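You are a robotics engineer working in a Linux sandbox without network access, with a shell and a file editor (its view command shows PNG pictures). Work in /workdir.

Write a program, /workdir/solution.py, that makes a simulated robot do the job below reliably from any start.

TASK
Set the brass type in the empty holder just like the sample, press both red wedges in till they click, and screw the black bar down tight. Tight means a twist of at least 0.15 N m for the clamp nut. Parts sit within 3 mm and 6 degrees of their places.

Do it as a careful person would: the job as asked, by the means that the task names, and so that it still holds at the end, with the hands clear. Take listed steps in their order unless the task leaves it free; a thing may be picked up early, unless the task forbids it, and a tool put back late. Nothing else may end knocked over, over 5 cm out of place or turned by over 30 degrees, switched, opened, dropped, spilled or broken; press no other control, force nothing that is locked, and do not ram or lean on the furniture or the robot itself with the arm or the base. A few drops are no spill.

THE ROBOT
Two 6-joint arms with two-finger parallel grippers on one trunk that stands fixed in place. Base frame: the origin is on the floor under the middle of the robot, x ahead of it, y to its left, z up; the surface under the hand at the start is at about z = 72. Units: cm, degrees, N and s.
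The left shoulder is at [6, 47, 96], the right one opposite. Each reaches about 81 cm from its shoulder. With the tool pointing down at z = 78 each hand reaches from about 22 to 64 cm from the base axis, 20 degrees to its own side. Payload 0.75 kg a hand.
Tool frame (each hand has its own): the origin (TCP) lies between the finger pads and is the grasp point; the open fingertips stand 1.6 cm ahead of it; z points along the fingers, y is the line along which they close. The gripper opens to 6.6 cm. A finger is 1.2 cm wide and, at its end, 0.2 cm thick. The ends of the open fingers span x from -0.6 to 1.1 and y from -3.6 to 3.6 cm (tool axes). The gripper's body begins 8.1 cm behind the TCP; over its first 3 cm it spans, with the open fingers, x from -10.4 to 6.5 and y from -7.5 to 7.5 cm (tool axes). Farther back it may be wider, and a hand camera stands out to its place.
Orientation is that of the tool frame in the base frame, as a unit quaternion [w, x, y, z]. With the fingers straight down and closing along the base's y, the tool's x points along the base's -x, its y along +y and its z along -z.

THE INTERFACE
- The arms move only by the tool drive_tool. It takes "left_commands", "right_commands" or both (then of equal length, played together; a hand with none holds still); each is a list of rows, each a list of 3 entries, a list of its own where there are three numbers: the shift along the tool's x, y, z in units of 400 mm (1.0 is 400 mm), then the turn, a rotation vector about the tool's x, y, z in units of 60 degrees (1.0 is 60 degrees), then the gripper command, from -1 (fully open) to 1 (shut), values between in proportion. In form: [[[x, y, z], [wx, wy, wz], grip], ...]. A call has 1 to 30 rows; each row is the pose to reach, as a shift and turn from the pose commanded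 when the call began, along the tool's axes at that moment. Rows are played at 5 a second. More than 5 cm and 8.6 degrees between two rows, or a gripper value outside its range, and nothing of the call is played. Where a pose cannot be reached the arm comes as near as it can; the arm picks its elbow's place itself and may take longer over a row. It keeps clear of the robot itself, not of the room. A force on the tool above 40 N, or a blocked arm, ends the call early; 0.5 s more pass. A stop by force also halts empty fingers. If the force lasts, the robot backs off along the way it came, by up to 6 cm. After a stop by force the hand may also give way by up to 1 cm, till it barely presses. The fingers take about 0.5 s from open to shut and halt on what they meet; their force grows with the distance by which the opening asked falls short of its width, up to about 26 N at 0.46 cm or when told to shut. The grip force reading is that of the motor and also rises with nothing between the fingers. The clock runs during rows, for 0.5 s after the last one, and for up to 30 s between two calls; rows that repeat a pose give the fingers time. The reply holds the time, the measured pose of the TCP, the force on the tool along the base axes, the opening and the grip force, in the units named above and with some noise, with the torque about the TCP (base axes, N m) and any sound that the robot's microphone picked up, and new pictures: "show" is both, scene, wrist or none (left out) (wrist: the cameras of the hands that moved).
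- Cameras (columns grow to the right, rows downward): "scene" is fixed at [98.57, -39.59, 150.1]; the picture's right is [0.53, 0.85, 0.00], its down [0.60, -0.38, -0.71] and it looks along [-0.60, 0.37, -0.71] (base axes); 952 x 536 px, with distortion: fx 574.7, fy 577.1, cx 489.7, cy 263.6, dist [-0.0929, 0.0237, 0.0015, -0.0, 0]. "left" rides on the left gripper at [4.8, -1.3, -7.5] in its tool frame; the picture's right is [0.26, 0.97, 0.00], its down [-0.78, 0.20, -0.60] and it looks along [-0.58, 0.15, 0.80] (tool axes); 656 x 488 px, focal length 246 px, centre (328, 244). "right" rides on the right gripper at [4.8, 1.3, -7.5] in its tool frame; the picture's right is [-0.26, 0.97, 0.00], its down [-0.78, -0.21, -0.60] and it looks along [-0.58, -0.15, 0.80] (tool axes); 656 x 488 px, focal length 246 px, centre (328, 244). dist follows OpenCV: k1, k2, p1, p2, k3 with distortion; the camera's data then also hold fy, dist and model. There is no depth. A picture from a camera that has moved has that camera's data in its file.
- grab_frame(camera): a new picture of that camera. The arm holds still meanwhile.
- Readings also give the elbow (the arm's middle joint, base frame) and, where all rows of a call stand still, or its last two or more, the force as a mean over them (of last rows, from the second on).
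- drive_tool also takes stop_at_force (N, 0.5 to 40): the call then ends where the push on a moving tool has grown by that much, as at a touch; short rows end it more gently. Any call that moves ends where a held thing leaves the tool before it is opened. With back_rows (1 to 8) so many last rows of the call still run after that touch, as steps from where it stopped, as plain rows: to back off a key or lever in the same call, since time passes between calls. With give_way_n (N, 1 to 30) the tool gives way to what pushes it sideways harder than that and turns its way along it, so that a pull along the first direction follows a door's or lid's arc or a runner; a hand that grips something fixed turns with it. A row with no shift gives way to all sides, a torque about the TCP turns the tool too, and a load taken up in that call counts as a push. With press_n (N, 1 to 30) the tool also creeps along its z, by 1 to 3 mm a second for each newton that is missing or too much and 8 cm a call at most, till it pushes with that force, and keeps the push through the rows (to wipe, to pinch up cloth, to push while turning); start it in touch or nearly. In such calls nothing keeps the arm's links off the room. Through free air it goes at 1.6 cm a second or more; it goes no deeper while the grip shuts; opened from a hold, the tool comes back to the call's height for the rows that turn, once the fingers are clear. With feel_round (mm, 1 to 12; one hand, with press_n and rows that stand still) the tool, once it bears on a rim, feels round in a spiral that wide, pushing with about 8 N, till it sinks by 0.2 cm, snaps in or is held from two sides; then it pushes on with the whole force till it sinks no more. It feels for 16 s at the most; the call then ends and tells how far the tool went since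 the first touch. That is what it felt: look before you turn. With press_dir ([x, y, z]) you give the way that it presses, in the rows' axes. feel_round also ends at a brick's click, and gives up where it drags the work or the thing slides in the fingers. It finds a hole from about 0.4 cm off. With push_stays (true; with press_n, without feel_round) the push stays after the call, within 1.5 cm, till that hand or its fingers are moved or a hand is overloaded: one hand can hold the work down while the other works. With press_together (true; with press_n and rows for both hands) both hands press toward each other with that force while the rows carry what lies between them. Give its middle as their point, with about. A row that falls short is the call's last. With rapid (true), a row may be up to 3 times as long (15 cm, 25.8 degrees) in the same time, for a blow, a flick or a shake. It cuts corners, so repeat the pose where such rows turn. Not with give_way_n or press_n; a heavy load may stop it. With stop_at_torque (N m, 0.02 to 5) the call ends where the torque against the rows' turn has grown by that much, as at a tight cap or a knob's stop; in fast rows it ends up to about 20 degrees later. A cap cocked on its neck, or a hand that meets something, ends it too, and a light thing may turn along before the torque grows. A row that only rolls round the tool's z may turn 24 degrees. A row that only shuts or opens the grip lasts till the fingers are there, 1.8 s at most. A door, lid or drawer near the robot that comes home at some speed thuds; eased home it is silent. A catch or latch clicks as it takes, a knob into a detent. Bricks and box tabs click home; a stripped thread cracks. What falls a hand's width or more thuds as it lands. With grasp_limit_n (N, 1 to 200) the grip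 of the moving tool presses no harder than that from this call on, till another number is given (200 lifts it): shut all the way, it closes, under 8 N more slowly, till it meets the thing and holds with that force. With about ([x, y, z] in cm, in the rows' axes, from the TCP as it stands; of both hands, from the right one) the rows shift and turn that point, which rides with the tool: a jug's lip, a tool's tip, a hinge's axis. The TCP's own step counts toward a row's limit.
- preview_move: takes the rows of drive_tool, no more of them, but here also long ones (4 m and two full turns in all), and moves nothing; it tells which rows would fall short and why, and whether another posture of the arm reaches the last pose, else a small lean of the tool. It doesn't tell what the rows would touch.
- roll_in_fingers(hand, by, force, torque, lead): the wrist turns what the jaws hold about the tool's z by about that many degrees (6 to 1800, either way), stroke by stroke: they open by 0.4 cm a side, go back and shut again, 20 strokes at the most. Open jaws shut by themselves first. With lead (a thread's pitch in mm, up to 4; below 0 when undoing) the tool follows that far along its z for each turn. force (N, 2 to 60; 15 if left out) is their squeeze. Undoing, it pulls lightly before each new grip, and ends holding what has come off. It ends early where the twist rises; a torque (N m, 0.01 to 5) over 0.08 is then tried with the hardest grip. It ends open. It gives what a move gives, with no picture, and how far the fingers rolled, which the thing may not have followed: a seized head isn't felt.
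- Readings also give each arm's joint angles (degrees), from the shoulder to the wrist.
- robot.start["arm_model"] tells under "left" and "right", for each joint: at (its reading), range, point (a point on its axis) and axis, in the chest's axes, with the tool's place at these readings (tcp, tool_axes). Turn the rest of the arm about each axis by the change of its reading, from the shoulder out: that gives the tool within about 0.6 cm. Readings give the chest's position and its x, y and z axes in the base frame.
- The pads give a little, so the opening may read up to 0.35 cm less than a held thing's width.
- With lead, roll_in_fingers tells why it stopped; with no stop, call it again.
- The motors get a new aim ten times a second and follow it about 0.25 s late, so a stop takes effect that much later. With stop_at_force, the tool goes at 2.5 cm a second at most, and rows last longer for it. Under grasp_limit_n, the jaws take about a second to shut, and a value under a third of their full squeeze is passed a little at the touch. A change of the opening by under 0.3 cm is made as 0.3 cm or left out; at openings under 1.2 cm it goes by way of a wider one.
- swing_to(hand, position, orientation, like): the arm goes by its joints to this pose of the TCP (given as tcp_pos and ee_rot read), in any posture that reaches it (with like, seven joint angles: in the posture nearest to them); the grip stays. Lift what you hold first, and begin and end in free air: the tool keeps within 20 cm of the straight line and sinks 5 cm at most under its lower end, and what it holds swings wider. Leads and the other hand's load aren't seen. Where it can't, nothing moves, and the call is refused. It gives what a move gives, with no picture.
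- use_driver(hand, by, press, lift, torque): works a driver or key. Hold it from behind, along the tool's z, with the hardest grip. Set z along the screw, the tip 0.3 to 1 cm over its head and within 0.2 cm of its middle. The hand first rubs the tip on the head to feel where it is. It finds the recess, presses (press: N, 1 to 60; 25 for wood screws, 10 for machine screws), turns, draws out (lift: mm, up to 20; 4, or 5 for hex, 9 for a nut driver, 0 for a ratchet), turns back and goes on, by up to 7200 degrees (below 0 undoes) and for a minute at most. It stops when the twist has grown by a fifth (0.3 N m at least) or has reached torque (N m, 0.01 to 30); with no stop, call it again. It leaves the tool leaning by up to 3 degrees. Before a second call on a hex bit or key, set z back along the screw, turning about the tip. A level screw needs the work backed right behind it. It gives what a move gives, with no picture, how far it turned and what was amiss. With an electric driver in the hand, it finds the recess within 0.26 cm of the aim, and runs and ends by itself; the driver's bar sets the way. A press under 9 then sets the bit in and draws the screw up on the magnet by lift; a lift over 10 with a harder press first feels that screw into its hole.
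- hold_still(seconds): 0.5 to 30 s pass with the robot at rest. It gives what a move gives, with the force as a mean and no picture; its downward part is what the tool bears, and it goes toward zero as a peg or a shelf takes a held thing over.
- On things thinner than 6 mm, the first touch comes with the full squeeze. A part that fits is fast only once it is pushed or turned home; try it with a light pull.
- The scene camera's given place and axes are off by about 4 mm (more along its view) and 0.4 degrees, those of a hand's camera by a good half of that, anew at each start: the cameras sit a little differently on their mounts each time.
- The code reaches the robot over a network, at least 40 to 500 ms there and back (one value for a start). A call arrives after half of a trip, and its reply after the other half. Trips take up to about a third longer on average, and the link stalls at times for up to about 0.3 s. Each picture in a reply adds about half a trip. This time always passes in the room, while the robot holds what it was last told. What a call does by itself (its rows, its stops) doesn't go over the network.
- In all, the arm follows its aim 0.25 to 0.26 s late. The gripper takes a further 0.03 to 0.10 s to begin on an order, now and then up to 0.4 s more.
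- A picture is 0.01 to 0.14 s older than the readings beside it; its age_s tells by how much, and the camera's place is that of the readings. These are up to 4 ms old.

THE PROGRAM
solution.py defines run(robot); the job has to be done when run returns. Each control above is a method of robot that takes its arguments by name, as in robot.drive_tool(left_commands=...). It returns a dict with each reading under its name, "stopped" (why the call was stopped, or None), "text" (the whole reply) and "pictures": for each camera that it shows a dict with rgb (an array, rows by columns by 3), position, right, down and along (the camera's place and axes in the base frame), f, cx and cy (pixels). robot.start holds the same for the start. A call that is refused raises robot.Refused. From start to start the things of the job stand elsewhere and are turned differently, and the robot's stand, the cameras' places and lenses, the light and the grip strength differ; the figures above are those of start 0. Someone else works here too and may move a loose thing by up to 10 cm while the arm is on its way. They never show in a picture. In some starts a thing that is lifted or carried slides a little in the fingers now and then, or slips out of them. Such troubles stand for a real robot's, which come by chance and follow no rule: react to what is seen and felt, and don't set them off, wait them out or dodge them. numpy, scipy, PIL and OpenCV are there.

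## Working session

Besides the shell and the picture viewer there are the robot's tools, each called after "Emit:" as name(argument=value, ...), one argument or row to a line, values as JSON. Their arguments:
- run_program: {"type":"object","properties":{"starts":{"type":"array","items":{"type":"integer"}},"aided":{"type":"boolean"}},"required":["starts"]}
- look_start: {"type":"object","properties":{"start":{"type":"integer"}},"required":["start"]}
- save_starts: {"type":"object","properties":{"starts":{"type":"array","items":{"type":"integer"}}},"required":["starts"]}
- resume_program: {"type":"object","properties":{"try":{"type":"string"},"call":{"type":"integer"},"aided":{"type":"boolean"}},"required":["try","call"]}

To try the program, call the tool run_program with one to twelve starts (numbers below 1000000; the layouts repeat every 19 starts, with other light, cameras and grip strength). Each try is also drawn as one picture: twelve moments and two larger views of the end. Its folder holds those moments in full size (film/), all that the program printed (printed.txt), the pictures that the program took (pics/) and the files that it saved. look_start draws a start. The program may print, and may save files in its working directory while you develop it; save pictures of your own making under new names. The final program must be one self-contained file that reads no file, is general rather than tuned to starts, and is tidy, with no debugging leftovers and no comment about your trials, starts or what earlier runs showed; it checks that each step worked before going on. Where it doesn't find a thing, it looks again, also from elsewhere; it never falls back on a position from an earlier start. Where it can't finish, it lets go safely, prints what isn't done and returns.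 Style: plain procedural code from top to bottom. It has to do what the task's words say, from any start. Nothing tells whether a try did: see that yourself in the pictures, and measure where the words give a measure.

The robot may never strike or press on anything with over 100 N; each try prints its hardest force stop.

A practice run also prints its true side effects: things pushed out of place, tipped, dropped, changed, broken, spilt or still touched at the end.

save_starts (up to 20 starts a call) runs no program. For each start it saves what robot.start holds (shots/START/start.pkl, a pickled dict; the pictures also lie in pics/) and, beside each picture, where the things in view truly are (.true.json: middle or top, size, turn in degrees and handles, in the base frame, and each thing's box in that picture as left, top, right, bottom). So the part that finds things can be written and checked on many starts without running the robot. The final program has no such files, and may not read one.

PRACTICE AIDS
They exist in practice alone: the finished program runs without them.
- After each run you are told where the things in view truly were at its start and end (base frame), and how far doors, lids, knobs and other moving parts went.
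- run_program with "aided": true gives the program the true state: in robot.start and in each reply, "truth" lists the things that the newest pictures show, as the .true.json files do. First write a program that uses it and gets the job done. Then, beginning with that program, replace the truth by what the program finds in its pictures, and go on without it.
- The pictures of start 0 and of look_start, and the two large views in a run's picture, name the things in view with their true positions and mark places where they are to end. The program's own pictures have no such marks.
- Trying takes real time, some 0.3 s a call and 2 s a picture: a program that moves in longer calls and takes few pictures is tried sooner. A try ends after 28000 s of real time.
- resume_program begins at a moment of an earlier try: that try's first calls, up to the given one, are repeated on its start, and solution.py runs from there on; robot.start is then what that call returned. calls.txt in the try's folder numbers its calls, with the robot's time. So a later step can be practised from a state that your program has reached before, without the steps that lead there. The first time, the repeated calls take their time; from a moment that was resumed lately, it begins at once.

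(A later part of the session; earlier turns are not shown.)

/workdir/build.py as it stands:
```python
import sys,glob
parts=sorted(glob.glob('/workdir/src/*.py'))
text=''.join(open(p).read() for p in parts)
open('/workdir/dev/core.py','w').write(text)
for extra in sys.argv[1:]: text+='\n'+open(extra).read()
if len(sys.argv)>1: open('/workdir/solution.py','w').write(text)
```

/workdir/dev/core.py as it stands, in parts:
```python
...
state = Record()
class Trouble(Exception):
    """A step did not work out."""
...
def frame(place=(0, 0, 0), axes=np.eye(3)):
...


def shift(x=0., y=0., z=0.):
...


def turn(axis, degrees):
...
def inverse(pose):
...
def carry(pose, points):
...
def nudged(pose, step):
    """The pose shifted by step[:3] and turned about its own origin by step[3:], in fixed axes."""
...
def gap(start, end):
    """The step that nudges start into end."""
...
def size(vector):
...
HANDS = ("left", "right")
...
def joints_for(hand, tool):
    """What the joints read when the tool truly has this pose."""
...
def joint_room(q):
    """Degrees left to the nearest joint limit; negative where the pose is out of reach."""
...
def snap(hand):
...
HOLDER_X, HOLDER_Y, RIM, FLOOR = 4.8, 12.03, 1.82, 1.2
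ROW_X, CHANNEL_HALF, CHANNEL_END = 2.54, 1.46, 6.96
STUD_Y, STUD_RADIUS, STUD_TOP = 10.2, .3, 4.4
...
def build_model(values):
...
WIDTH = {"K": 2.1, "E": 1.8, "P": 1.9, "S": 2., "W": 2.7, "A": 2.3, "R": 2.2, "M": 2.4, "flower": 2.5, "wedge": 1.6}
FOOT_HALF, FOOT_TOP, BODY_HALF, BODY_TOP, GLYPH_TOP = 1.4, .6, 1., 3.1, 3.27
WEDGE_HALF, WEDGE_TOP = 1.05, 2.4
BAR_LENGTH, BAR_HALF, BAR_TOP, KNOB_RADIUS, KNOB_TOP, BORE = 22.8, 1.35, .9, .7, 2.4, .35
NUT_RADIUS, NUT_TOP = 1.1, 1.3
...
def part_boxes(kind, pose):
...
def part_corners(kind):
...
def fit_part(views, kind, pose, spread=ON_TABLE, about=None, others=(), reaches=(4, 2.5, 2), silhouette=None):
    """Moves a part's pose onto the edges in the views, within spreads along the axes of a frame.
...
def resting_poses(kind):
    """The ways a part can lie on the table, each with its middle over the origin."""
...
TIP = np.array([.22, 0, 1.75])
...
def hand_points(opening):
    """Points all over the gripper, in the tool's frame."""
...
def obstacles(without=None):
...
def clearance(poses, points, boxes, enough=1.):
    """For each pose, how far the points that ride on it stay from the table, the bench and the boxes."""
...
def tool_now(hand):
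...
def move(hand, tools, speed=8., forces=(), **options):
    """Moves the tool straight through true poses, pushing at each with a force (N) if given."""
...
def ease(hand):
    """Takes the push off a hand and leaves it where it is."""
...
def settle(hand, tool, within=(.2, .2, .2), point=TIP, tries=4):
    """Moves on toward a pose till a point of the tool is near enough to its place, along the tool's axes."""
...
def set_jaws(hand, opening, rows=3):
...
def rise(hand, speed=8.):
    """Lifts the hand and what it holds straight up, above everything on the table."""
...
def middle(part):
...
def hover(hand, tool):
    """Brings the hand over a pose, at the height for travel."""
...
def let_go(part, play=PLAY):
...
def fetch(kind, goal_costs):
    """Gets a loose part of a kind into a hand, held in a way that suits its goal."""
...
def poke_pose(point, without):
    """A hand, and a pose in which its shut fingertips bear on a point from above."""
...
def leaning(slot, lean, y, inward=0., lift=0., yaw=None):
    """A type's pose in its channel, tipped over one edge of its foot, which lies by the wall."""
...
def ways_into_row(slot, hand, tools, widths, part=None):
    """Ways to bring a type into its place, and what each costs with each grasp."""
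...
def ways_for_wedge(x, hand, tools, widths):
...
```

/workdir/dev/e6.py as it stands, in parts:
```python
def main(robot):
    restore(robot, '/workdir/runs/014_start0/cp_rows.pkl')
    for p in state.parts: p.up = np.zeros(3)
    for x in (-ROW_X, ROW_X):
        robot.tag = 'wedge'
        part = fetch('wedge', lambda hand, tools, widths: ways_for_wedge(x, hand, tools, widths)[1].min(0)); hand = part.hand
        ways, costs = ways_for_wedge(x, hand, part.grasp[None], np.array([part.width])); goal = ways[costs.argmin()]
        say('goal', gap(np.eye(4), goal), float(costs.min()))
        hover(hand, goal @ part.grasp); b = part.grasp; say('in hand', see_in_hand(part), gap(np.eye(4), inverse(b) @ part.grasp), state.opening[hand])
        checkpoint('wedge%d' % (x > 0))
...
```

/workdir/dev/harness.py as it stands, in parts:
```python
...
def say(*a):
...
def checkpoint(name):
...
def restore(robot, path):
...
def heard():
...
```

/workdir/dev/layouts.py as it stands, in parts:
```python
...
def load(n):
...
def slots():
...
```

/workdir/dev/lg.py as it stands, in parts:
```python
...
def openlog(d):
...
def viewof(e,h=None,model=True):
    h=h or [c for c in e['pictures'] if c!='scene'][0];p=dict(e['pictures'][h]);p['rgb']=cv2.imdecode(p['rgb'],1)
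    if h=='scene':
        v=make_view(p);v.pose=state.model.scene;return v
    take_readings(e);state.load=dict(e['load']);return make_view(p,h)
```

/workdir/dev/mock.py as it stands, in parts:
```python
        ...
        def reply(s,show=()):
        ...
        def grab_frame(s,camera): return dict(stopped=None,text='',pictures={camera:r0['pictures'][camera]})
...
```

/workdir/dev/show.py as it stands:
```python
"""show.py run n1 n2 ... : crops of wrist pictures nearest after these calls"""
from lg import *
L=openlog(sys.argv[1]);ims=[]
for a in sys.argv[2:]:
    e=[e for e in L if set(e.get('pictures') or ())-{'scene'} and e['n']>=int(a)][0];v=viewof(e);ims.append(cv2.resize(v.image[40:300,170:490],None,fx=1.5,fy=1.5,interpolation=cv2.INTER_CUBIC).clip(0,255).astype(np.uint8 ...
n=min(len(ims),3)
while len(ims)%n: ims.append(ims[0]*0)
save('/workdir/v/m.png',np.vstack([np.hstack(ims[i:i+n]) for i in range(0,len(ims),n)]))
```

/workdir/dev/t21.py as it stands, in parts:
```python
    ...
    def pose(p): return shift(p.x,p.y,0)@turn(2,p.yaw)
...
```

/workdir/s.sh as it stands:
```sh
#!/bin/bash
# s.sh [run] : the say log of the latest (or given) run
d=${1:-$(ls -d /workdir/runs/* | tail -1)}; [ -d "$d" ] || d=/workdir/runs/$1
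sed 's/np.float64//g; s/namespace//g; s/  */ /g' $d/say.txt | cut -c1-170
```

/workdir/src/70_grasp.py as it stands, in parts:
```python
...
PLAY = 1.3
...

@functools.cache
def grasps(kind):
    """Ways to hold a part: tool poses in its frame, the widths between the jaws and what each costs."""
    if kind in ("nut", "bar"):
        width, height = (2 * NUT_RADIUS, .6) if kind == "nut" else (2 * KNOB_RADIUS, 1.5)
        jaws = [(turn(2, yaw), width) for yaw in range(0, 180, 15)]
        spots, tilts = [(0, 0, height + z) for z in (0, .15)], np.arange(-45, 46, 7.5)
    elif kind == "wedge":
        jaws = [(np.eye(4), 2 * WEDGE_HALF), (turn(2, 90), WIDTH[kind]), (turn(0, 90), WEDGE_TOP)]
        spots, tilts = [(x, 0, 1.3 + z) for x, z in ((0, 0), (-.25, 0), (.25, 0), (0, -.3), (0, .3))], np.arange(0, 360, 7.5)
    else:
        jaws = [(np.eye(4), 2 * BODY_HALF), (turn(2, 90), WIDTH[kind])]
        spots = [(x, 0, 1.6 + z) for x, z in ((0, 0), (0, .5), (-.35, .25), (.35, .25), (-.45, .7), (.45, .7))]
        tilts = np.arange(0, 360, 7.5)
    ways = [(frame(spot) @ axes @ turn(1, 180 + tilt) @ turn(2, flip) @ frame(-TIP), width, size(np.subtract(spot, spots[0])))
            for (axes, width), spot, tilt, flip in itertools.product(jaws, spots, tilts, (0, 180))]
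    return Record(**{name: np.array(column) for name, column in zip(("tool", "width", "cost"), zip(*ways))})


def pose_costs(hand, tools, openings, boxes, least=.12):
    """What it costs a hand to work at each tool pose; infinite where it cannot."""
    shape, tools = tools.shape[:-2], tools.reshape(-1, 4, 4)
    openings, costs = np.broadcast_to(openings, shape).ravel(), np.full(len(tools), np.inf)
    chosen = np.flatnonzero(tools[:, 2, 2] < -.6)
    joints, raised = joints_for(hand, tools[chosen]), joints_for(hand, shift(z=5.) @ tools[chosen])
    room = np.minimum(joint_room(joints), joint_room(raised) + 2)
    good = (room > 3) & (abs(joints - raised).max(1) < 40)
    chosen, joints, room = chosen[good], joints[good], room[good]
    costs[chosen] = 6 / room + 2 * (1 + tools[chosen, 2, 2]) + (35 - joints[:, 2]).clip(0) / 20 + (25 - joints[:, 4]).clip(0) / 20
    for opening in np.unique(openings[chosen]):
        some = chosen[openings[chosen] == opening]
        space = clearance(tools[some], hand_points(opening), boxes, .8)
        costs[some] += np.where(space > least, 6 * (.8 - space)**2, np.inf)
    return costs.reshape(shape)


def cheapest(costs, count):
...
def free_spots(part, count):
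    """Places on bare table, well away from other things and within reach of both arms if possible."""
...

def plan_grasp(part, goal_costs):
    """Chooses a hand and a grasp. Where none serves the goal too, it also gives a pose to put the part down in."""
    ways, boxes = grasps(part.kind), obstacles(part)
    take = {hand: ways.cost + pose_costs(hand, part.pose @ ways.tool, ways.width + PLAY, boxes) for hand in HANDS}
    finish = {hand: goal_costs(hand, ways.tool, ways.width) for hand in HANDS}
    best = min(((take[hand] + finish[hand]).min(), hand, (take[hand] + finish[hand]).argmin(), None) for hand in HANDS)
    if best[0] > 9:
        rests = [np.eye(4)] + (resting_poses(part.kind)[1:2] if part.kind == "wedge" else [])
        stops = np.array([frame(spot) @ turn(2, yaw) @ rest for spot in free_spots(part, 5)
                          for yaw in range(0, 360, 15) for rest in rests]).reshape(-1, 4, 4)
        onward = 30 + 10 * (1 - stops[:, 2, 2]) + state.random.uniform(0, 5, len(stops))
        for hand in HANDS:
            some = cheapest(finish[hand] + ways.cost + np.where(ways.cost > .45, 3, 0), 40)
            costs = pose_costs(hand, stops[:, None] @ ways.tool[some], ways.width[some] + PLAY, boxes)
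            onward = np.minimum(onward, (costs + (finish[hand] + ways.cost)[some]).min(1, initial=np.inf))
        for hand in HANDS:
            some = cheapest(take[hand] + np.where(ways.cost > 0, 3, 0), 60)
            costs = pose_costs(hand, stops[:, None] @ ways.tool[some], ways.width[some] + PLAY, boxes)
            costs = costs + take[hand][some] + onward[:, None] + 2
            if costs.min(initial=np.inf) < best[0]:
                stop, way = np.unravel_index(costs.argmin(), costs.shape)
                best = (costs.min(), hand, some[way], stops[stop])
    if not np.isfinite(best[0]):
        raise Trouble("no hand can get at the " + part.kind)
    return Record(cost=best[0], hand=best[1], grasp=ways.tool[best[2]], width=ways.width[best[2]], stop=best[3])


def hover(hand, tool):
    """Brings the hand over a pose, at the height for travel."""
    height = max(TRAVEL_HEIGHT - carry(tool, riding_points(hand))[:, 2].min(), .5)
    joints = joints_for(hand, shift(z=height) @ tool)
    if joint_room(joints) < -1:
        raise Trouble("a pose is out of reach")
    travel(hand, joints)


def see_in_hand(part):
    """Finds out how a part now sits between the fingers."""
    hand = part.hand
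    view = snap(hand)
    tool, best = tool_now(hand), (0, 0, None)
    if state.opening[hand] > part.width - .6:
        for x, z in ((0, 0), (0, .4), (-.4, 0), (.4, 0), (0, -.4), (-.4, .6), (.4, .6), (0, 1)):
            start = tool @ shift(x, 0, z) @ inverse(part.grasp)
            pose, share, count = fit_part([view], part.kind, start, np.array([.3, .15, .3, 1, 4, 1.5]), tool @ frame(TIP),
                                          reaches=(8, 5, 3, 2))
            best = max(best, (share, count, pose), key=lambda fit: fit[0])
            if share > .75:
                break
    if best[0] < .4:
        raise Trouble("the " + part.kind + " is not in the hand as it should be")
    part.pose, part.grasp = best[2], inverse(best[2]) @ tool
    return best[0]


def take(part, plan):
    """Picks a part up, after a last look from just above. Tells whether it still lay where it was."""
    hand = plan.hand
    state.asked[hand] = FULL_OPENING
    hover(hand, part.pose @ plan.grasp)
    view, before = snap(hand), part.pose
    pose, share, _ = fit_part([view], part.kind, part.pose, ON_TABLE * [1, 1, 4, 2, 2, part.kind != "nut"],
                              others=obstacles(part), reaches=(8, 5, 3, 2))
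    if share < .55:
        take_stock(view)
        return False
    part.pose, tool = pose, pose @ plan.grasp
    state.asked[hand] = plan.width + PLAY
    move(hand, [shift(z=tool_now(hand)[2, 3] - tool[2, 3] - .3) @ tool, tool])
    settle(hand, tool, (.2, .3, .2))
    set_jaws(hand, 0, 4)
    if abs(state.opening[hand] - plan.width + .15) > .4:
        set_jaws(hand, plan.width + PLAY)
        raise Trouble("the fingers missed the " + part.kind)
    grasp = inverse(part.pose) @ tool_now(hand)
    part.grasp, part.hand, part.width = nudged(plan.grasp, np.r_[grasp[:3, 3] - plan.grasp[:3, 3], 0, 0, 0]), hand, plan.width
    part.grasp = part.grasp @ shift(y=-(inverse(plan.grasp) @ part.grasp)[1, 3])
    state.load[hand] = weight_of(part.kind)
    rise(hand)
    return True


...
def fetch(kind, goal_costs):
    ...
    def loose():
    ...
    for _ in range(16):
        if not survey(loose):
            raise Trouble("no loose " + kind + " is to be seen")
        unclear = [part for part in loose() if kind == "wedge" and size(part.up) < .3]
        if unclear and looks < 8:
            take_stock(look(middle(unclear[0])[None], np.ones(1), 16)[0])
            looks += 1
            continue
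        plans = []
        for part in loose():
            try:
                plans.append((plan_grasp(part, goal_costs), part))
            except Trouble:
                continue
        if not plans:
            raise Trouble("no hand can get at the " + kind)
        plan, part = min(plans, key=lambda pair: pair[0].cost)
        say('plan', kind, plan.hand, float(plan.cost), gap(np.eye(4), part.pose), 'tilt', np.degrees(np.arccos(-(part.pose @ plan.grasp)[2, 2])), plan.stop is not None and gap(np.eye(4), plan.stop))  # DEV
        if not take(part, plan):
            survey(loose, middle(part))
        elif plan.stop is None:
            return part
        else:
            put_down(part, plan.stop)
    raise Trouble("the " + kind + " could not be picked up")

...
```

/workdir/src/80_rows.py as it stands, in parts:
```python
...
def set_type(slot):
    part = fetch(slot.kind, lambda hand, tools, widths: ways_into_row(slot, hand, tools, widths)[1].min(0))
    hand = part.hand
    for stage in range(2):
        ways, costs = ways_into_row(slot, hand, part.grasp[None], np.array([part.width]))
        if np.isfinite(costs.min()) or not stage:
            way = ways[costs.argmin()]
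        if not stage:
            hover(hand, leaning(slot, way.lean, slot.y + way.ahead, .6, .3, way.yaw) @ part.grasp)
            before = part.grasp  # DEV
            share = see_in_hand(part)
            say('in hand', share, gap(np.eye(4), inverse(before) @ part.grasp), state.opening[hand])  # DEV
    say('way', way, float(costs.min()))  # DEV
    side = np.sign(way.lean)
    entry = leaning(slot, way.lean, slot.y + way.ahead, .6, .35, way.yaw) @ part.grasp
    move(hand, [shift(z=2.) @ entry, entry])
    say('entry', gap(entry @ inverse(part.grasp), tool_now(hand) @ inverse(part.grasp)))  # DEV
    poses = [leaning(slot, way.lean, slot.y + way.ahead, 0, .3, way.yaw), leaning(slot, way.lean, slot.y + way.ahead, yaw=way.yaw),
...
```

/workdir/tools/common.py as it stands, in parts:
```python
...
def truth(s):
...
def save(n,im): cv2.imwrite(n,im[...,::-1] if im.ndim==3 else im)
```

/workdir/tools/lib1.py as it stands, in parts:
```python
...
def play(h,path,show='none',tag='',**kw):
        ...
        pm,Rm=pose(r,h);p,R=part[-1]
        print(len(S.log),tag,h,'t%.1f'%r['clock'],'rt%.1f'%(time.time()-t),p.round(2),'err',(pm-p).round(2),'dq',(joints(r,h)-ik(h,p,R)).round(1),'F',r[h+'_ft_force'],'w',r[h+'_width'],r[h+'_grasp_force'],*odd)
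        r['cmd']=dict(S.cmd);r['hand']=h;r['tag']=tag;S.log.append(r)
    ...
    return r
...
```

```bash
cd /workdir; cat > dev/t25.py <<'E'
from layouts import *
rng=np.random.default_rng(0)
TRUE={0:(52.5,-1.0)}
for n,kind,pos in ((0,'wedge',(6.7,-2.5)),(4,'nut',None),(12,'nut',None),(17,'nut',None),(11,'wedge',None)):
    load(n)
    p=max([p for p in state.parts if p.kind==kind],key=lambda p:middle(p)[0])
    if pos: p.pose=shift(*(np.array(pos)-middle(p)[:2]))@p.pose
    if kind=='nut': p.pose=shift(max(0,6.3-middle(p)[0]))@p.pose
    for leanmax,yawmax in ((0,0),(0,20),(10,0),(20,0),(20,20)):
        N=20000;c=middle(p)
        ax=rng.integers(0,2,N)
        yaw=rng.uniform(0,360,N) if kind=='nut' else p.truth['yaw']+90*ax+180*rng.integers(0,2,N)+rng.uniform(-1,1,N)*yawmax
        width=np.where(ax==0,2.1,2.4) if kind=='wedge' else np.full(N,2.2)
        tilt=rng.uniform(-55,55,N);lean=rng.uniform(-1,1,N)*leanmax;dz=rng.uniform(0,.35,N);dx=rng.uniform(-.3,.3,N)*(kind=='wedge')
        t=frame(c)@turn(2,yaw)@shift(dx,0,dz)@turn(0,lean)@turn(1,180+tilt)@frame(-TIP)
        best=(-9,)
        for h in HANDS:
            q=joints_for(h,t);ok=(joint_room(q)>2)
            for w in np.unique(width):
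                i=np.flatnonzero(ok&(width==w))
                if not len(i): continue
                s=clearance(t[i],hand_points(w+.9),obstacles(p),.8);j=i[s.argmax()]
                if s.max()>best[0]: best=(s.max(),h,w,yaw[j]%360,tilt[j],lean[j],dz[j],dx[j],joint_room(q[j]))
        print(n,kind,c,leanmax,yawmax,*[np.round(b,2) if not isinstance(b,str) else b for b in best])
E
python dev/t25.py
```

```text
0 wedge [ 6.7 -2.5  0.8] 0 0 -0.08 right 2.4 37.0 -33.94 -0.0 0.35 0.25 2.04
0 wedge [ 6.7 -2.5  0.8] 0 20 0.02 right 2.4 202.74 37.17 -0.0 0.08 -0.25 2.19
0 wedge [ 6.7 -2.5  0.8] 10 0 0.11 right 2.4 37.0 -37.46 9.41 0.35 0.26 3.74
0 wedge [ 6.7 -2.5  0.8] 20 0 0.24 right 2.4 217.0 34.23 -13.33 0.3 -0.3 2.31
0 wedge [ 6.7 -2.5  0.8] 20 20 0.34 right 2.4 21.06 -32.6 13.06 0.26 0.18 2.72
4 nut [ 6.3  -4.65  0.65] 0 0 -0.12 left 2.2 158.52 32.42 0.0 0.35 0.0 2.13
4 nut [ 6.3  -4.65  0.65] 0 20 -0.15 right 2.2 206.04 31.02 0.0 0.3 -0.0 2.2
4 nut [ 6.3  -4.65  0.65] 10 0 0.11 left 2.2 167.17 29.82 7.62 0.32 0.0 2.06
4 nut [ 6.3  -4.65  0.65] 20 0 0.19 right 2.2 189.26 30.56 -10.82 0.34 0.0 2.97
4 nut [ 6.3  -4.65  0.65] 20 20 0.27 right 2.2 191.39 28.2 -15.43 0.34 0.0 4.17
12 nut [ 6.45 -2.94  0.65] 0 0 -0.13 right 2.2 190.36 47.16 -0.0 0.3 -0.0 2.0
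12 nut [ 6.45 -2.94  0.65] 0 20 -0.16 right 2.2 209.31 32.96 0.0 0.32 0.0 2.54
12 nut [ 6.45 -2.94  0.65] 10 0 0.19 right 2.2 193.88 30.62 -9.8 0.34 0.0 2.03
12 nut [ 6.45 -2.94  0.65] 20 0 0.23 right 2.2 186.7 31.22 -12.09 0.3 0.0 2.11
12 nut [ 6.45 -2.94  0.65] 20 20 0.15 right 2.2 16.26 -31.55 12.97 0.34 0.0 2.97
17 nut [ 6.3  -6.63  0.65] 0 0 0.2 right 2.2 180.35 33.4 0.0 0.27 -0.0 2.09
17 nut [ 6.3  -6.63  0.65] 0 20 0.19 right 2.2 180.63 33.98 -0.0 0.22 0.0 2.33
17 nut [ 6.3  -6.63  0.65] 10 0 0.31 right 2.2 185.26 23.4 -9.3 0.24 0.0 3.47
17 nut [ 6.3  -6.63  0.65] 20 0 0.34 right 2.2 190.64 22.99 -12.46 0.3 -0.0 4.66
17 nut [ 6.3  -6.63  0.65] 20 20 0.32 right 2.2 188.39 17.67 -16.94 0.35 0.0 2.65
11 wedge [  2.67 -13.88   0.8 ] 0 0 0.24 right 2.1 47.0 5.87 -0.0 0.21 -0.28 15.29
11 wedge [  2.67 -13.88   0.8 ] 0 20 0.68 right 2.1 246.98 -1.01 -0.0 0.31 0.25 18.29
11 wedge [  2.67 -13.88   0.8 ] 10 0 0.23 right 2.1 47.0 3.84 -1.05 0.09 -0.28 16.69
11 wedge [  2.67 -13.88   0.8 ] 20 0 0.26 right 2.1 227.0 -17.03 -18.09 0.3 0.09 2.09
11 wedge [  2.67 -13.88   0.8 ] 20 20 0.61 right 2.1 245.97 -5.92 -7.58 0.21 0.22 13.66
```

```bash
cd /workdir; python - <<'E'
import re
p='src/70_grasp.py';s=open(p).read()
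a=s.index('@functools.cache\ndef grasps');b=s.index('def pose_costs')
s=s[:a]+'''@functools.cache
def grasps(kind):
    """Ways to hold a part: tool poses in its frame, the widths between the jaws and what each costs."""
    if kind in ("nut", "bar"):
        width, height = (2 * NUT_RADIUS, .65) if kind == "nut" else (2 * KNOB_RADIUS, 1.55)
        jaws = [(turn(2, yaw), width) for yaw in range(0, 180, 15)]
        spots, tilts = [(0, 0, height + z) for z in (0, .15)], np.arange(-45, 46, 7.5)
    elif kind == "wedge":
        jaws = [(np.eye(4), 2 * WEDGE_HALF), (turn(2, 90), WIDTH[kind]), (turn(0, 90), WEDGE_TOP)]
        spots, tilts = [(x, 0, 1.3 + z) for x, z in ((0, 0), (-.25, 0), (.25, 0), (0, -.3), (0, .3))], np.arange(0, 360, 7.5)
    else:
        jaws = [(np.eye(4), 2 * BODY_HALF), (turn(2, 90), WIDTH[kind])]
        spots = [(x, 0, 1.6 + z) for x, z in ((0, 0), (0, .5), (-.35, .25), (.35, .25), (-.45, .7), (.45, .7))]
        tilts = np.arange(0, 360, 7.5)
    ways = [(frame(spot) @ axes @ turn(1, 180 + tilt) @ turn(2, flip) @ frame(-TIP), width, size(np.subtract(spot, spots[0])))
            for (axes, width), spot, tilt, flip in itertools.product(jaws, spots, tilts, (0, 180))]
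    return Record(**{name: np.array(column) for name, column in zip(("tool", "width", "cost"), zip(*ways))})


def rough_grasps(part, count=9000):
    """Askew and shallow grasps, which serve only to get a part out of a tight place."""
    ways, uniform = grasps(part.kind), state.random.uniform
    chosen = state.random.choice(np.flatnonzero((part.pose @ ways.tool)[:, 2, 2] < -.6), count)
    tips = part.pose @ ways.tool[chosen] @ frame(TIP)
    top = carry(part.pose, part_corners(part.kind))[:, 2].max()
    level = abs(tips[:, 2, 1]) < .3
    lift, lean, yaw = uniform(0, 1, count) * (top - .35 - tips[:, 2, 3]), uniform(-20, 20, count), uniform(-15, 15, count)
    askew = nudged(tips, np.c_[np.zeros((count, 2)), lift, tips[:, :3, 0] * lean[:, None] + np.outer(yaw, (0, 0, 1))])
    return Record(tool=(inverse(part.pose) @ askew @ frame(-TIP))[level], width=ways.width[chosen][level],
                  cost=(ways.cost[chosen] + lift + (lean / 20)**2 + (yaw / 15)**2)[level])


'''+s[b:]
a=s.index('def plan_grasp');b=s.index('def hover')
s=s[:a]+'''def taking_costs(part, ways, play=PLAY, boxes=None, least=.12):
    boxes = obstacles(part) if boxes is None else boxes
    return np.array([ways.cost + pose_costs(hand, part.pose @ ways.tool, ways.width + play, boxes, least) for hand in HANDS])


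def plan_grasp(part, goal_costs, direct=True):
    """Chooses a hand and a grasp. Where none serves the goal too, it also gives a pose to put the part down in."""
    ways, boxes, play = grasps(part.kind), obstacles(part), PLAY
    take, finish = taking_costs(part, ways), np.array([goal_costs(hand, ways.tool, ways.width) for hand in HANDS])
    h, way = np.unravel_index((take + finish).argmin(), take.shape)
    best = Record(cost=(take + finish)[h, way] if direct else np.inf, hand=HANDS[h], grasp=ways.tool[way],
                  width=ways.width[way], play=play, stop=None)
    if best.cost < 9:
        return best
    rests = [np.eye(4)] + (resting_poses(part.kind)[:2 + (part.kind == "wedge")] if part.pose[2, 2] < .7 else [])
    stops = np.array([frame(spot) @ turn(2, yaw) @ rest for spot in free_spots(part, 4)
                      for yaw in range(0, 360, 15) for rest in rests]).reshape(-1, 4, 4)

    def at_stops(hand, options, some):
        return pose_costs(hand, stops[:, None] @ options.tool[some], options.width[some] + PLAY, boxes) + options.cost[some]

    onward = np.full(len(stops), np.inf)
    for hand, last in zip(HANDS, finish):
        some = cheapest(last + ways.cost + 3 * (ways.cost > .45), 40)
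        onward = np.minimum(onward, (at_stops(hand, ways, some) + last[some]).min(1, initial=np.inf))
    if len(rests) > 1:
        between = np.hstack([at_stops(hand, ways, np.flatnonzero(ways.cost == 0)) for hand in HANDS])
        for _ in range(2):
            onward = np.minimum(onward, 3 + (between + (between + onward[:, None]).min(0, initial=np.inf)).min(1))
    for rough in (False, True):
        if rough:
            ways, play = rough_grasps(part), .9
            take = taking_costs(part, ways, play, least=-.05) + 4
        for hand, first in zip(HANDS, take):
            some = cheapest(first, 30) if rough else np.union1d(cheapest(first, 30), cheapest(first + 99 * (ways.cost > 0), 60))
            costs = at_stops(hand, ways, some) + first[some] + onward[:, None] + 3
            if costs.min(initial=np.inf) < best.cost:
                stop, way = np.unravel_index(costs.argmin(), costs.shape)
                best = Record(cost=costs.min(), hand=hand, grasp=ways.tool[some[way]], width=ways.width[some[way]],
                              play=play, stop=stops[stop])
        if take.min() < 3.5 and np.isfinite(best.cost):
            break
    return best


'''+s[b:]
s=s.replace('''        plans = []
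        for part in loose():
            try:
                plans.append((plan_grasp(part, goal_costs), part))
            except Trouble:
                continue
        if not plans:
            raise Trouble("no hand can get at the " + kind)
        plan, part = min(plans, key=lambda pair: pair[0].cost)
''','''        plan, part = min(((plan_grasp(part, goal_costs), part) for part in loose()), key=lambda pair: pair[0].cost)
        if not np.isfinite(plan.cost):
            raise Trouble("no hand can get at the " + kind)
''')
s=s.replace("state.asked[hand] = plan.width + PLAY\n","state.asked[hand] = plan.width + plan.play\n").replace("set_jaws(hand, plan.width + PLAY)","set_jaws(hand, plan.width + plan.play)")
open(p,'w').write(s)
E
cat > src/90_clamp.py <<'E'


# ---------------------------------------------------------------- the bar and its nuts

BAR_SEAT, NUT_SEAT = RIM, RIM + BAR_TOP


def ways_for_bar(hand, tools, widths):
    ways = [shift(z=level) @ turn(2, yaw) for level in (STUD_TOP - 1.1, STUD_TOP - .7) for yaw in (-90, 90)]
    return ways, np.array([pose_costs(hand, way @ tools, widths + .6, obstacles(), .05) + 3 * (way[2, 3] - STUD_TOP + 1.1)
                           for way in ways])


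def ways_for_nut(y, hand, tools, widths):
    ways = [shift(0, y, STUD_TOP - .8) @ turn(2, yaw) for yaw in range(0, 360, 15)]
    return ways, pose_costs(hand, np.array(ways)[:, None] @ tools, widths + .8, obstacles())


def plan_stroke(y, without):
    """A hand, and its poses along the longest turn that it can give a nut at the foot of a stud."""
    best, boxes = (0, None, None), obstacles(without)
    for hand, tilt in itertools.product(HANDS, np.arange(-45, 46, 7.5)):
        tools = turn(2, -np.arange(0, 540, 7.5)) @ turn(1, 180 + tilt) @ frame(-TIP)
        low, high = (shift(0, y, level + .75) @ tools for level in (NUT_SEAT, STUD_TOP))
        costs = np.maximum(*(pose_costs(hand, poses, 2 * NUT_RADIUS + 1, boxes, .05) for poses in (low, high)))
        costs[1:][abs(np.diff(joints_for(hand, low), axis=0)).max(1) > 20] = np.inf
        for first, count in itertools.product(range(48), range(4, 22)):
            score = count / (count + 12) / (1 + costs[first:first + count + 1].max() / 6)
            if score > best[0]:
                best = (score, hand, shift(0, y, .75) @ tools[first:first + count + 1])
    if not best[0]:
        raise Trouble("no hand can turn the nut")
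    return best[1:]
E
python build.py; cat > dev/t24.py <<'E'
from layouts import *
def chain(p,goal,direct=True):
    out='';pose=p.pose
    for i in range(4):
        t0=time.time();pl=plan_grasp(p,goal,direct);direct=True
        out+='%s%.0f%s%s>'%(pl.hand[0],pl.cost,'R'*(pl.play<1),'(%.0fs)'%(time.time()-t0)*(time.time()-t0>6))
        if pl.stop is None: break
        p.pose=pl.stop
    return out[:-1]
for n in map(int,sys.argv[1:]):
    load(n);line='%2d'%n
    goals={'wedge':lambda h,t,w:ways_for_wedge(X,h,t,w)[1].min(0),'bar':lambda h,t,w:ways_for_bar(h,t,w)[1].min(0),'nut':lambda h,t,w:ways_for_nut(Y,h,t,w)[1].min(0)}
    rows=[b for s in slots() for b in part_boxes(s.kind,leaning(s,0,s.y))];X=ROW_X;Y=STUD_Y
    for p in state.parts:
        if p.kind in goals and taking_costs(p,grasps(p.kind),boxes=obstacles(p)+rows).min()>3:
            pl=plan_grasp(p,goals[p.kind],False);line+=' aside:%s%.0f%s'%(p.kind[0],pl.cost,'R'*(pl.play<1))
            if pl.stop is not None: p.pose=pl.stop
    for s in slots():
        p=next(p for p in state.parts if p.kind==s.kind and not p.placed)
        line+=' '+s.kind[0]+':'+chain(p,lambda h,t,w:ways_into_row(s,h,t,w)[1].min(0));p.placed=True;p.pose=leaning(s,0,s.y)
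    for X,p in zip((ROW_X,-ROW_X),[p for p in state.parts if p.kind=='wedge']):
        line+=' w:'+chain(p,goals['wedge']);p.placed=True;p.pose=shift(X,6.05,FLOOR)@turn(2,90)
    p=[p for p in state.parts if p.kind=='bar'][0];line+=' b:'+chain(p,goals['bar']);p.placed=True;p.pose=shift(z=RIM)@turn(2,90)
    for Y,p in zip((STUD_Y,-STUD_Y),[p for p in state.parts if p.kind=='nut']):
        line+=' n:'+chain(p,goals['nut']);p.placed=True;p.pose=shift(0,Y,NUT_SEAT)
        try: h,t=plan_stroke(Y,p);line+='[%s%d/%d]'%(h[0],np.degrees(np.arccos(-t[0,2,2])),7.5*(len(t)-1))
        except Trouble: line+='[X]'
    print(line,flush=True)
E
export OMP_NUM_THREADS=1 OPENBLAS_NUM_THREADS=1; (time python dev/t24.py 0 1 2 3 4 5 6 7 8 > /tmp/a.txt 2>&1) 2>&1 | grep real & python dev/t24.py 9 10 11 12 13 14 15 16 17 18 > /tmp/b.txt 2>&1; wait; cat /tmp/a.txt /tmp/b.txt
```

```text
real	1m15.934s
 0 aside:w21R K:l6>r2 E:l8>r4 E:l8>r4 P:l7>l4 S:l3 f:l3 W:l4 A:l3 R:l2 M:l2 f:r5 w:r8>l5 w:l6 b:r2 n:r6>l1[l15/135] n:r1[r7/150]
 1 K:l5 E:l4 E:l6 P:l6>l3 S:l2 f:l2 W:r2 A:l4 R:l2 M:l1 f:l1 w:r8>l4 w:l4 b:r1 n:l1[l0/157] n:r1[r0/157]
 2 K:r7>r2 E:r12>r4 E:l8>r4 P:l9>r5 S:r8>l4 f:l3 W:l5>r1 A:l4 R:l4 M:l7>l2 f:l2 w:l6 w:l4 b:r2 n:r6>l2[l22/120] n:r1[r15/135]
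 3 K:r6>r3 E:r8>r4 E:l9>r5 P:linf S:linf f:linf W:l6>r1 A:l8>r3 R:l8>r3 M:l8>r3 f:l5 w:linf w:l10>l6 b:r2 n:r7>l2[l29/60] n:r1[r15/120]
 4 aside:n17R K:l2 E:l2 E:l3 P:l3 S:l3 f:l1 W:l1 A:l1 R:l5>l1 M:l1 f:l1 w:r7>l2 w:l7>l3 b:r5 n:l1[l0/157] n:r1[r15/135]
 5 K:l7>r3 E:l4 E:l7>l3 P:l3 S:r8>l3 f:l2 W:l2 A:l2 R:l2 M:l4 f:l1 w:l8>l4 w:l8>l3 b:r3 n:r6>l1[l7/157] n:r1[r22/97]
 6 K:l5 E:l7 E:l4 P:l3 S:l2 f:l1 W:l3 A:l1 R:l1 M:l1 f:l1 w:l5 w:l9>l3 b:l1 n:r7>l1[l0/157] n:r1[r7/157]
 7 K:r4 E:l3 E:l2 P:r7>l2 S:l2 f:l1 W:l1 A:l1 R:r2 M:l1 f:l1 w:l4 w:r8>l3 b:r1 n:l1[l0/157] n:r1[r0/157]
 8 K:r1 E:l2 E:l2 P:l3 S:r2 f:l1 W:l2 A:l1 R:r2 M:l1 f:l1 w:l4 w:r7>l3 b:r1 n:l1[l0/157] n:r1[r0/157]
 9 K:l7>r3 E:l9>r5 E:linf P:linf S:linf f:linf W:l6>r2 A:l9>r3 R:r3 M:r7 f:l9>r4 w:linf w:l12>l8 b:r2 n:l3[l37/52] n:r3[r22/120]
10 K:l5 E:l3 E:l2 P:l2 S:l4 f:l1 W:r5>r1 A:l1 R:l2 M:l2 f:l1 w:l7>l3 w:l5 b:r2 n:l1[l0/157] n:l3[r7/150]
11 aside:w14R K:r1 E:r3 E:l3 P:l2 S:l2 f:l1 W:r1 A:l2 R:l2 M:r7>l1 f:l1 w:l7>l3 w:r4 b:r1 n:l1[l0/157] n:r1[r0/157]
12 aside:n20R K:l6>r2 E:l8>r4 E:l8>r5 P:r5 S:l8 f:l9>l3 W:l5 A:l6>r3 R:l3 M:l2 f:l2 w:l9>l5 w:l4 b:r2 n:l1[l15/120] n:r1[r15/150]
13 K:l8>r3 E:l13>r4 E:linf P:linf S:linf f:linf W:l6>r3 A:l10>r4 R:l8>r4 M:l15R>r5 f:r4 w:linf w:l12>l7 b:r2 n:r8>l3[l29/45] n:r1[r15/120]
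14 K:linf E:linf E:linf P:linf S:linf f:linf W:l7>r3 A:l9>r4 R:l8 M:l4 f:l3 w:l14>l9 w:l9>l5 b:r5 n:l2[l29/90] n:r1[r29/97]
15 K:l3 E:r6>l3 E:l2 P:l2 S:l2 f:l1 W:l2 A:l1 R:l1 M:l1 f:l1 w:l4 w:r8>l3 b:r2 n:l1[l0/157] n:r1[r7/150]
16 K:l9>r4 E:linf E:linf P:linf S:linf f:linf W:l7>r2 A:l8>r4 R:r4 M:l4 f:l3 w:r13>l7 w:r10>l6 b:r3 n:r7>l2[l29/90] n:r1[r29/97]
17 aside:w13 aside:ninf K:l6>r2 E:r4 E:l8>r4 P:l8>r5 S:l4 f:l3 W:l6>r2 A:l9 R:r3 M:l2 f:l2 w:l6 w:l7>l4 b:r2 n:l3[l22/120] n:linf[r15/135]
18 K:l7>r3 E:l10>r5 E:linf P:linf S:linf f:linf W:r2 A:l8>r3 R:l8>r3 M:r9>r4 f:l9>r4 w:linf w:r12>l8 b:r2 n:r8>l3[l37/52] n:r1[r22/120]
```

```bash
cd /workdir; python - <<'E'
p='src/70_grasp.py';s=open(p).read()
a=s.index('def see_in_hand');b=s.index('def take(')
s=s[:a]+'''def fit_in_hand(view, kind, tool, grasp):
    """The best of several fits round the grasp that is expected: a score, and the part's pose."""
    view.hidden = cv2.erode(view.hidden, np.ones((13, 13)))
    tip, best = tool @ frame(TIP), (0, None)
    slides = [(x, z, 0) for x, z in ((0, 0), (-.2, 0), (.2, 0), (0, .4), (-.45, 0), (.45, 0), (0, -.4), (-.4, .6), (.4, .6), (0, 1))]
    for tried, (x, z, swing) in enumerate(slides + [(x, z, swing) for swing in (-14, 14) for x, z, _ in slides[::2]]):
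        start = tip @ shift(x, 0, z) @ turn(1, swing) @ frame(-TIP) @ inverse(grasp)
        pose, share, misfit = fit_part([view], kind, start, np.array([.2, .12, .2, 1.5, 3, 1.5]), tip, reaches=(5, 3, 2))
        slid = gap(tip, pose @ grasp @ frame(TIP))
        best = max(best, (share * (1 - misfit) - .06 * size(slid[:3]) - .003 * size(slid[3:]), pose), key=lambda fit: fit[0])
        if tried >= 2 and best[0] > .7:
            break
    return best


def see_in_hand(part):
    """Finds out how a part now sits between the fingers."""
    hand = part.hand
    view = snap(hand)
    score, pose = fit_in_hand(view, part.kind, tool_now(hand), part.grasp)
    say('in hand', part.kind, score, state.opening[hand], pose is not None and gap(frame(TIP), inverse(tool_now(hand)) @ pose @ part.grasp @ frame(TIP)))  # DEV
    if score < .25 or state.opening[hand] < part.width - .6:
        raise Trouble("the " + part.kind + " is not in the hand as it should be")
    part.pose, part.grasp = pose, inverse(pose) @ tool_now(hand)


'''+s[b:]
open(p,'w').write(s)
p='src/80_rows.py';s=open(p).read()
s=s.replace('''            before = part.grasp  # DEV
            share = see_in_hand(part)
            say('in hand', share, gap(np.eye(4), inverse(before) @ part.grasp), state.opening[hand])  # DEV
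''','''            see_in_hand(part)
''')
open(p,'w').write(s)
E
python build.py; cat > dev/t23.py <<'E'
from lg import *
L=openlog('015_start0')
S=pickle.load(open('runs/015_start0/cp_wedge0.pkl','rb'))
part=[p for p in S['parts'] if p.hand][0]
state.values=L[19]['values'];state.model=build_model(state.values)
v=viewof(L[19]);tool=tool_now('left')
before=part.grasp@inverse(nudged(np.eye(4),[0.85,-0.02,-0.8,-0.17,-8.92,0.01]))
for d in ((0,0,0),(.3,0,0),(-.3,0,.3),(0,0,-.5),(0,0,.5)):
    v=viewof(L[19]);t0=time.time();sc,pose=fit_in_hand(v,'wedge',tool,before@shift(*d));print(sc,gap(frame(TIP),inverse(tool)@pose@before@frame(TIP)),time.time()-t0)
L=openlog('014_start0');done=set()
for s in state.slots:
    i=state.slots.index(s) if 0 else [k for k,o in enumerate(state.slots) if o is s][0]
    es=[e for e in L if e['tag']=='type%d'%i and e.get('pictures') and any(e[h+'_grasp_force']>15 for h in HANDS)]
    if not es: continue
    e=es[-1];v=viewof(e);tool=tool_now(v.hand);sc,pose=fit_in_hand(v,s.kind,tool,s.part.grasp);print(s.kind,round(sc,2),gap(frame(TIP),inverse(tool)@pose@s.part.grasp@frame(TIP)))
E
python dev/t23.py
```

```text
0.6146963372253187 [-0.26  0.05  0.26  0.51  0.82  0.04] 0.19831585884094238
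0.6264855968482637 [-0.27  0.05  0.26  0.64  0.63  0.18] 0.1959547996520996
0.6006651434130182 [-0.24  0.04  0.21  0.67  0.72  0.12] 0.2062211036682129
0.5896231559529228 [-0.43  0.05  0.85  0.15  9.49 -0.48] 0.21955275535583496
0.5903205708000415 [-0.25  0.04  0.23  0.52  0.76  0.03] 0.2308199405670166
K 0.85 [-0.    0.03 -0.12  0.01  0.26  0.91]
E 0.76 [ 0.01  0.03 -0.04  0.3   0.04  0.75]
E 0.76 [ 0.08 -0.05 -0.02  0.09 -0.13  0.18]
P 0.8 [ 0.08  0.   -0.    0.05 -0.09 -0.52]
S 0.92 [ 0.01  0.01  0.09  0.22  0.77 -0.47]
flower 0.86 [ 0.02  0.01 -0.01 -0.03  0.2  -0.38]
W 0.78 [ 0.02  0.   -0.03 -0.13  0.13  0.12]
A 0.91 [-0.01  0.02  0.05  0.03  0.74 -0.74]
R 0.84 [-0.02  0.02  0.05  0.06  0.59 -0.57]
M 0.92 [ 0.01  0.02 -0.01 -0.16  0.24 -0.51]
flower 0.7 [ 0.01  0.03 -0.01 -0.17  0.26 -0.1 ]
```

```bash
cd /workdir; cat >> dev/harness.py <<'E'
def rel(name):
    r = state.robot.grab_frame(camera='scene')
    return ' '.join('%s y%d t%d' % (t['centre'], t['yaw'], t['tilt']) for t in r.get('truth', []) if name in t['name'])
def felt(hand):
    r = state.reply; return np.array(r.get(hand + '_mean force', r[hand + '_ft_force'])), np.array(r[hand + '_wrist_torque'])
E
cat > dev/e6.py <<'E'
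def main(robot):
    restore(robot, '/workdir/runs/014_start0/cp_rows.pkl')
    for p in state.parts: p.up = np.zeros(3)
    x = -ROW_X
    part = fetch('wedge', lambda hand, tools, widths: ways_for_wedge(x, hand, tools, widths)[1].min(0)); hand = part.hand
    ways, costs = ways_for_wedge(x, hand, part.grasp[None], np.array([part.width])); goal = ways[costs.argmin()]
    say('goal', gap(np.eye(4), goal), float(costs.min()))
    hover(hand, goal @ part.grasp); see_in_hand(part)
    checkpoint('wedge')
    err = lambda: gap(goal, tool_now(hand) @ inverse(part.grasp))
    entry = shift(0, .4, 1.05) @ goal @ part.grasp
    move(hand, [shift(z=2.5) @ entry, entry]); say('entry', err(), rel('wedge'))
    move(hand, [shift(0, -.1, 1.05) @ goal @ part.grasp] * 2, 4., [(0, 0, 0), (0, -4, 0)]); say('pack', err(), rel('wedge'), rel('flower'))
    move(hand, [shift(0, -.1, .9) @ goal @ part.grasp, goal @ part.grasp], 4., [(0, -1, 0), (0, 0, -2)], rest=2); say('down', err(), heard(), *felt(hand), rel('wedge'))
    ease(hand); let_go(part); rise(hand); part.placed = True; part.pose = shift(x, 6.05, FLOOR) @ turn(2, 90)
    set_jaws(hand, 6.6); snap(hand); say(rel('wedge'))
    checkpoint('press')
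    hand, tool = poke_pose(carry(part.pose, (0, 0, WEDGE_TOP)) + (0, .1, 0), part); state.asked[hand] = 0
    say('poke', hand, np.degrees(np.arccos(-tool[2, 2])))
    hover(hand, tool); move(hand, [shift(z=1) @ tool]); settle(hand, shift(z=1) @ tool)
    for f in (2, 6, 10, 15, 20, 25, 30):
        move(hand, [tool], 6., [(0, 0, -f)], rest=3); h = heard(); say(f, gap(tool, tool_now(hand)), h, *felt(hand), rel('wedge'))
        if h: say(state.reply['text'][-300:]); break
    rise(hand); set_jaws(hand, 6.6); snap(hand); say(rel('wedge'), rel('type'))
    checkpoint('wedges')
E
python build.py dev/harness.py dev/e6.py
```

```text
(no output)
```

Emit:
resume_program(
  try="014_start0",
  call=254,
  aided=true,
)

```text
start 0: the program ran to its end; ended at 601 s after 54 calls; force stops 0; side effects: none; picture: runs/016_start0/film.png
truly, at the start (base frame, cm): letter k type middle [48.8, 33.0, 73.6], turned 175.0 degrees; letter e type middle [43.9, 7.5, 73.6], turned -46.0 degrees; letter e type middle [57.2, 16.9, 73.6], turned -118.0 degrees; letter p type middle [40.0, 40.9, 73.6], turned -3.0 degrees; letter s type middle [50.9, 22.5, 73.6], turned -107.0 degrees; flower type middle [59.9, 33.1, 73.6], turned -96.0 degrees; letter w type middle [38.1, 25.3, 73.6], turned -77.0 degrees; letter a type middle [37.9, 35.3, 73.6], turned -175.0 degrees; letter r type middle [39.3, -3.6, 73.6], turned -93.0 degrees; letter m type middle [43.2, 33.4, 73.6], turned 43.0 degrees; flower type middle [45.6, -8.7, 73.6], turned -139.0 degrees; clamp bar middle [43.8, -34.2, 73.2], turned -87.0 degrees; red wedge middle [59.2, -3.5, 72.8], turned 127.0 degrees; clamp nut middle [48.4, -14.9, 72.7], turned 118.0 degrees; red wedge middle [38.9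, 6.7, 72.8], turned -28.0 degrees; clamp nut middle [38.0, -29.5, 72.7], turned -86.0 degrees
truly, at the end (base frame, cm): letter k type middle [55.0, -6.9, 74.8], turned -90.0 degrees; letter e type middle [54.9, -3.2, 75.2], turned -90.0 degrees; letter e type middle [55.0, -5.0, 74.9], turned -90.0 degrees; letter p type middle [55.0, -1.3, 74.9], turned -90.0 degrees; letter s type middle [55.0, 0.6, 74.8], turned -90.0 degrees; flower type middle [55.1, 3.1, 74.9], turned -89.0 degrees; letter w type middle [49.9, -6.6, 74.8], turned -90.0 degrees; letter a type middle [50.0, -4.1, 74.8], turned -90.0 degrees; letter r type middle [50.0, -1.8, 74.8], turned -90.0 degrees; letter m type middle [50.0, 0.5, 74.9], turned -90.0 degrees; flower type middle [50.0, 2.9, 74.8], turned -90.0 degrees; clamp bar middle [43.8, -34.2, 73.2], turned -87.0 degrees; red wedge middle [59.2, -3.5, 72.8], turned 127.0 degrees; clamp nut middle [48.4, -14.9, 72.7], turned 118.0 degrees; red wedge middle [49.7, 5.0, 74.4], turned 90.0 degrees; clamp nut middle [38.0, -29.5, 72.7], turned -86.0 degrees
```

```bash
cd /workdir; ./s.sh
```

```text
 12 540.6 plan wedge left 5.57 [ -12.51 7.13 0.79 -112.2 26.86 112.27] tilt 37.45 False
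 18 557.7 goal [ -2.55 6.05 1.31 4.71 -4.71 -89.91] 2.67
 20 563.4 in hand wedge 0.58 2.01 [-0.17 0.04 0.18 0.74 0.54 0.38]
 20 563.4 checkpoint wedge
 22 565.3 entry [ 0.02 0.56 1.01 0.16 -0.09 -0.03] [59.2, -3.5, 72.8] y127 t90 [49.8, 5.7, 75.8] y90 t5
 25 567.2 pack [-0.21 -0.24 1.12 0.03 -0.3 -0.2 ] [59.2, -3.5, 72.8] y127 t90 [49.6, 4.9, 75.9] y89 t5 [55.1, 3.1, 74.9] y-89 t0 [50.0, 2.9, 74.9] y-90 t0
 27 569.2 down [-0.22 -0.02 -0.1 0.03 0.18 0.03] [-2.03 -0.6 1.52] [-0.03 0.05 0.02] [59.2, -3.5, 72.8] y127 t90 [49.6, 5.1, 74.6] y90 t5
 33 575.5 [59.2, -3.5, 72.8] y127 t90 [49.7, 5.0, 74.4] y90 t0
 33 575.5 checkpoint press
 33 575.5 poke left 22.5
 37 583.1 2 [-0.04 0.14 -0.07 0.24 -0.13 -0.08] [-2.21 2.19 1.69] [ 0. 0.03 -0.01] [59.2, -3.5, 72.8] y127 t90 [49.7, 5.0, 74.4] y90 t0
 39 584.9 6 [-0.06 0.13 -0.09 0.14 -0.07 -0.25] [0.57 0.88 6.38] [-0.08 -0.03 0.03] [59.2, -3.5, 72.8] y127 t90 [49.7, 5.0, 74.4] y90 t0
 41 587.0 10 [-0.07 0.14 -0.11 -0.13 -0.02 0.18] [ 1.54 -0.27 11.22] [-0.06 0.01 -0.04] [59.2, -3.5, 72.8] y127 t90 [49.7, 5.0, 74.4] y90 t0
 43 589.2 15 [-0.08 0.21 -0.11 -0.09 0.27 0.18] [ 1.63 -0.17 12.66] [-0.09 0. 0. ] [59.2, -3.5, 72.8] y127 t90 [49.7, 5.0, 74.4] y90 t2
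 45 591.4 20 [-0.08 0.24 -0.12 0.21 0.27 0.26] [ 1.6 -0.44 18.06] [-0.15 0.03 0.05] [59.2, -3.5, 72.8] y127 t90 [49.7, 5.0, 74.4] y90 t2
 47 593.9 25 [-0.08 0.18 -0.14 -0.09 0.11 0.33] [ 3. -0.98 22.58] [-0.1 0.09 0.02] [59.2, -3.5, 72.8] y127 t90 [49.7, 5.0, 74.4] y90 t0
 49 596.5 30 [-0.08 0.36 -0.12 -0.13 0.32 0.28] [ 2.72 -1.03 24.74] [-0.2 0.1 0.04] [59.2, -3.5, 72.8] y127 t90 [49.7, 5.1, 74.4] y90 t4
 54 600.8 [59.2, -3.5, 72.8] y127 t90 [49.7, 5.0, 74.4] y90 t0 [55.0, -6.9, 74.8] y-90 t0 [54.9, -3.2, 75.2] y-90 t16 [55.0, -5.0, 74.9] y-90 t0 [55.0, -1.3, 74.9] y-90 t
 54 600.8 checkpoint wedges
```

```bash
cd /workdir; cat > dev/t23.py <<'E'
from lg import *
for r in ('016_start0','015_start0','014_start0'):
    L=openlog(r)
    for e in L:
        if 'heard' in e['text'] or 'click' in e['text']: print(r,e['n'],e['text'][e['text'].find('heard'):][:80])
L=openlog('016_start0');print(L[44]['text'])
E
python dev/t23.py; cat runs/016_start0/printed.txt; python dev/show.py 016_start0 20 32 53; python -c "
from PIL import Image
a=Image.open('/workdir/runs/016_start0/film.png');print(a.size);a.crop((0,600,1280,1000)).save('/workdir/v/n.png')"
```

```text
taken
(1280, 1000)Traceback (most recent call last):
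  File "/workdir/dev/show.py", line 5, in <module>
    e=[e for e in L if set(e.get('pictures') or ())-{'scene'} and e['n']>=int(a)][0];v=viewof(e);ims.append(cv2.resize(v.image[40:300,170:490],None,fx=1.5,fy=1.5,interpolation=cv2.INTER_CUBIC).clip(0,255).astype(np.uint8));cv2.putText(ims[-1],str(e['n']),(5,25),0,.8,(0,255,0),2)
      ~~~~~~~~~~~~~~~~~~~~~~~~~~~~~~~~~~~~~~~~~~~~~~~~~~~~~~~~~~~~~~~~~~~~~~~~~~~^^^
IndexError: list index out of range
```

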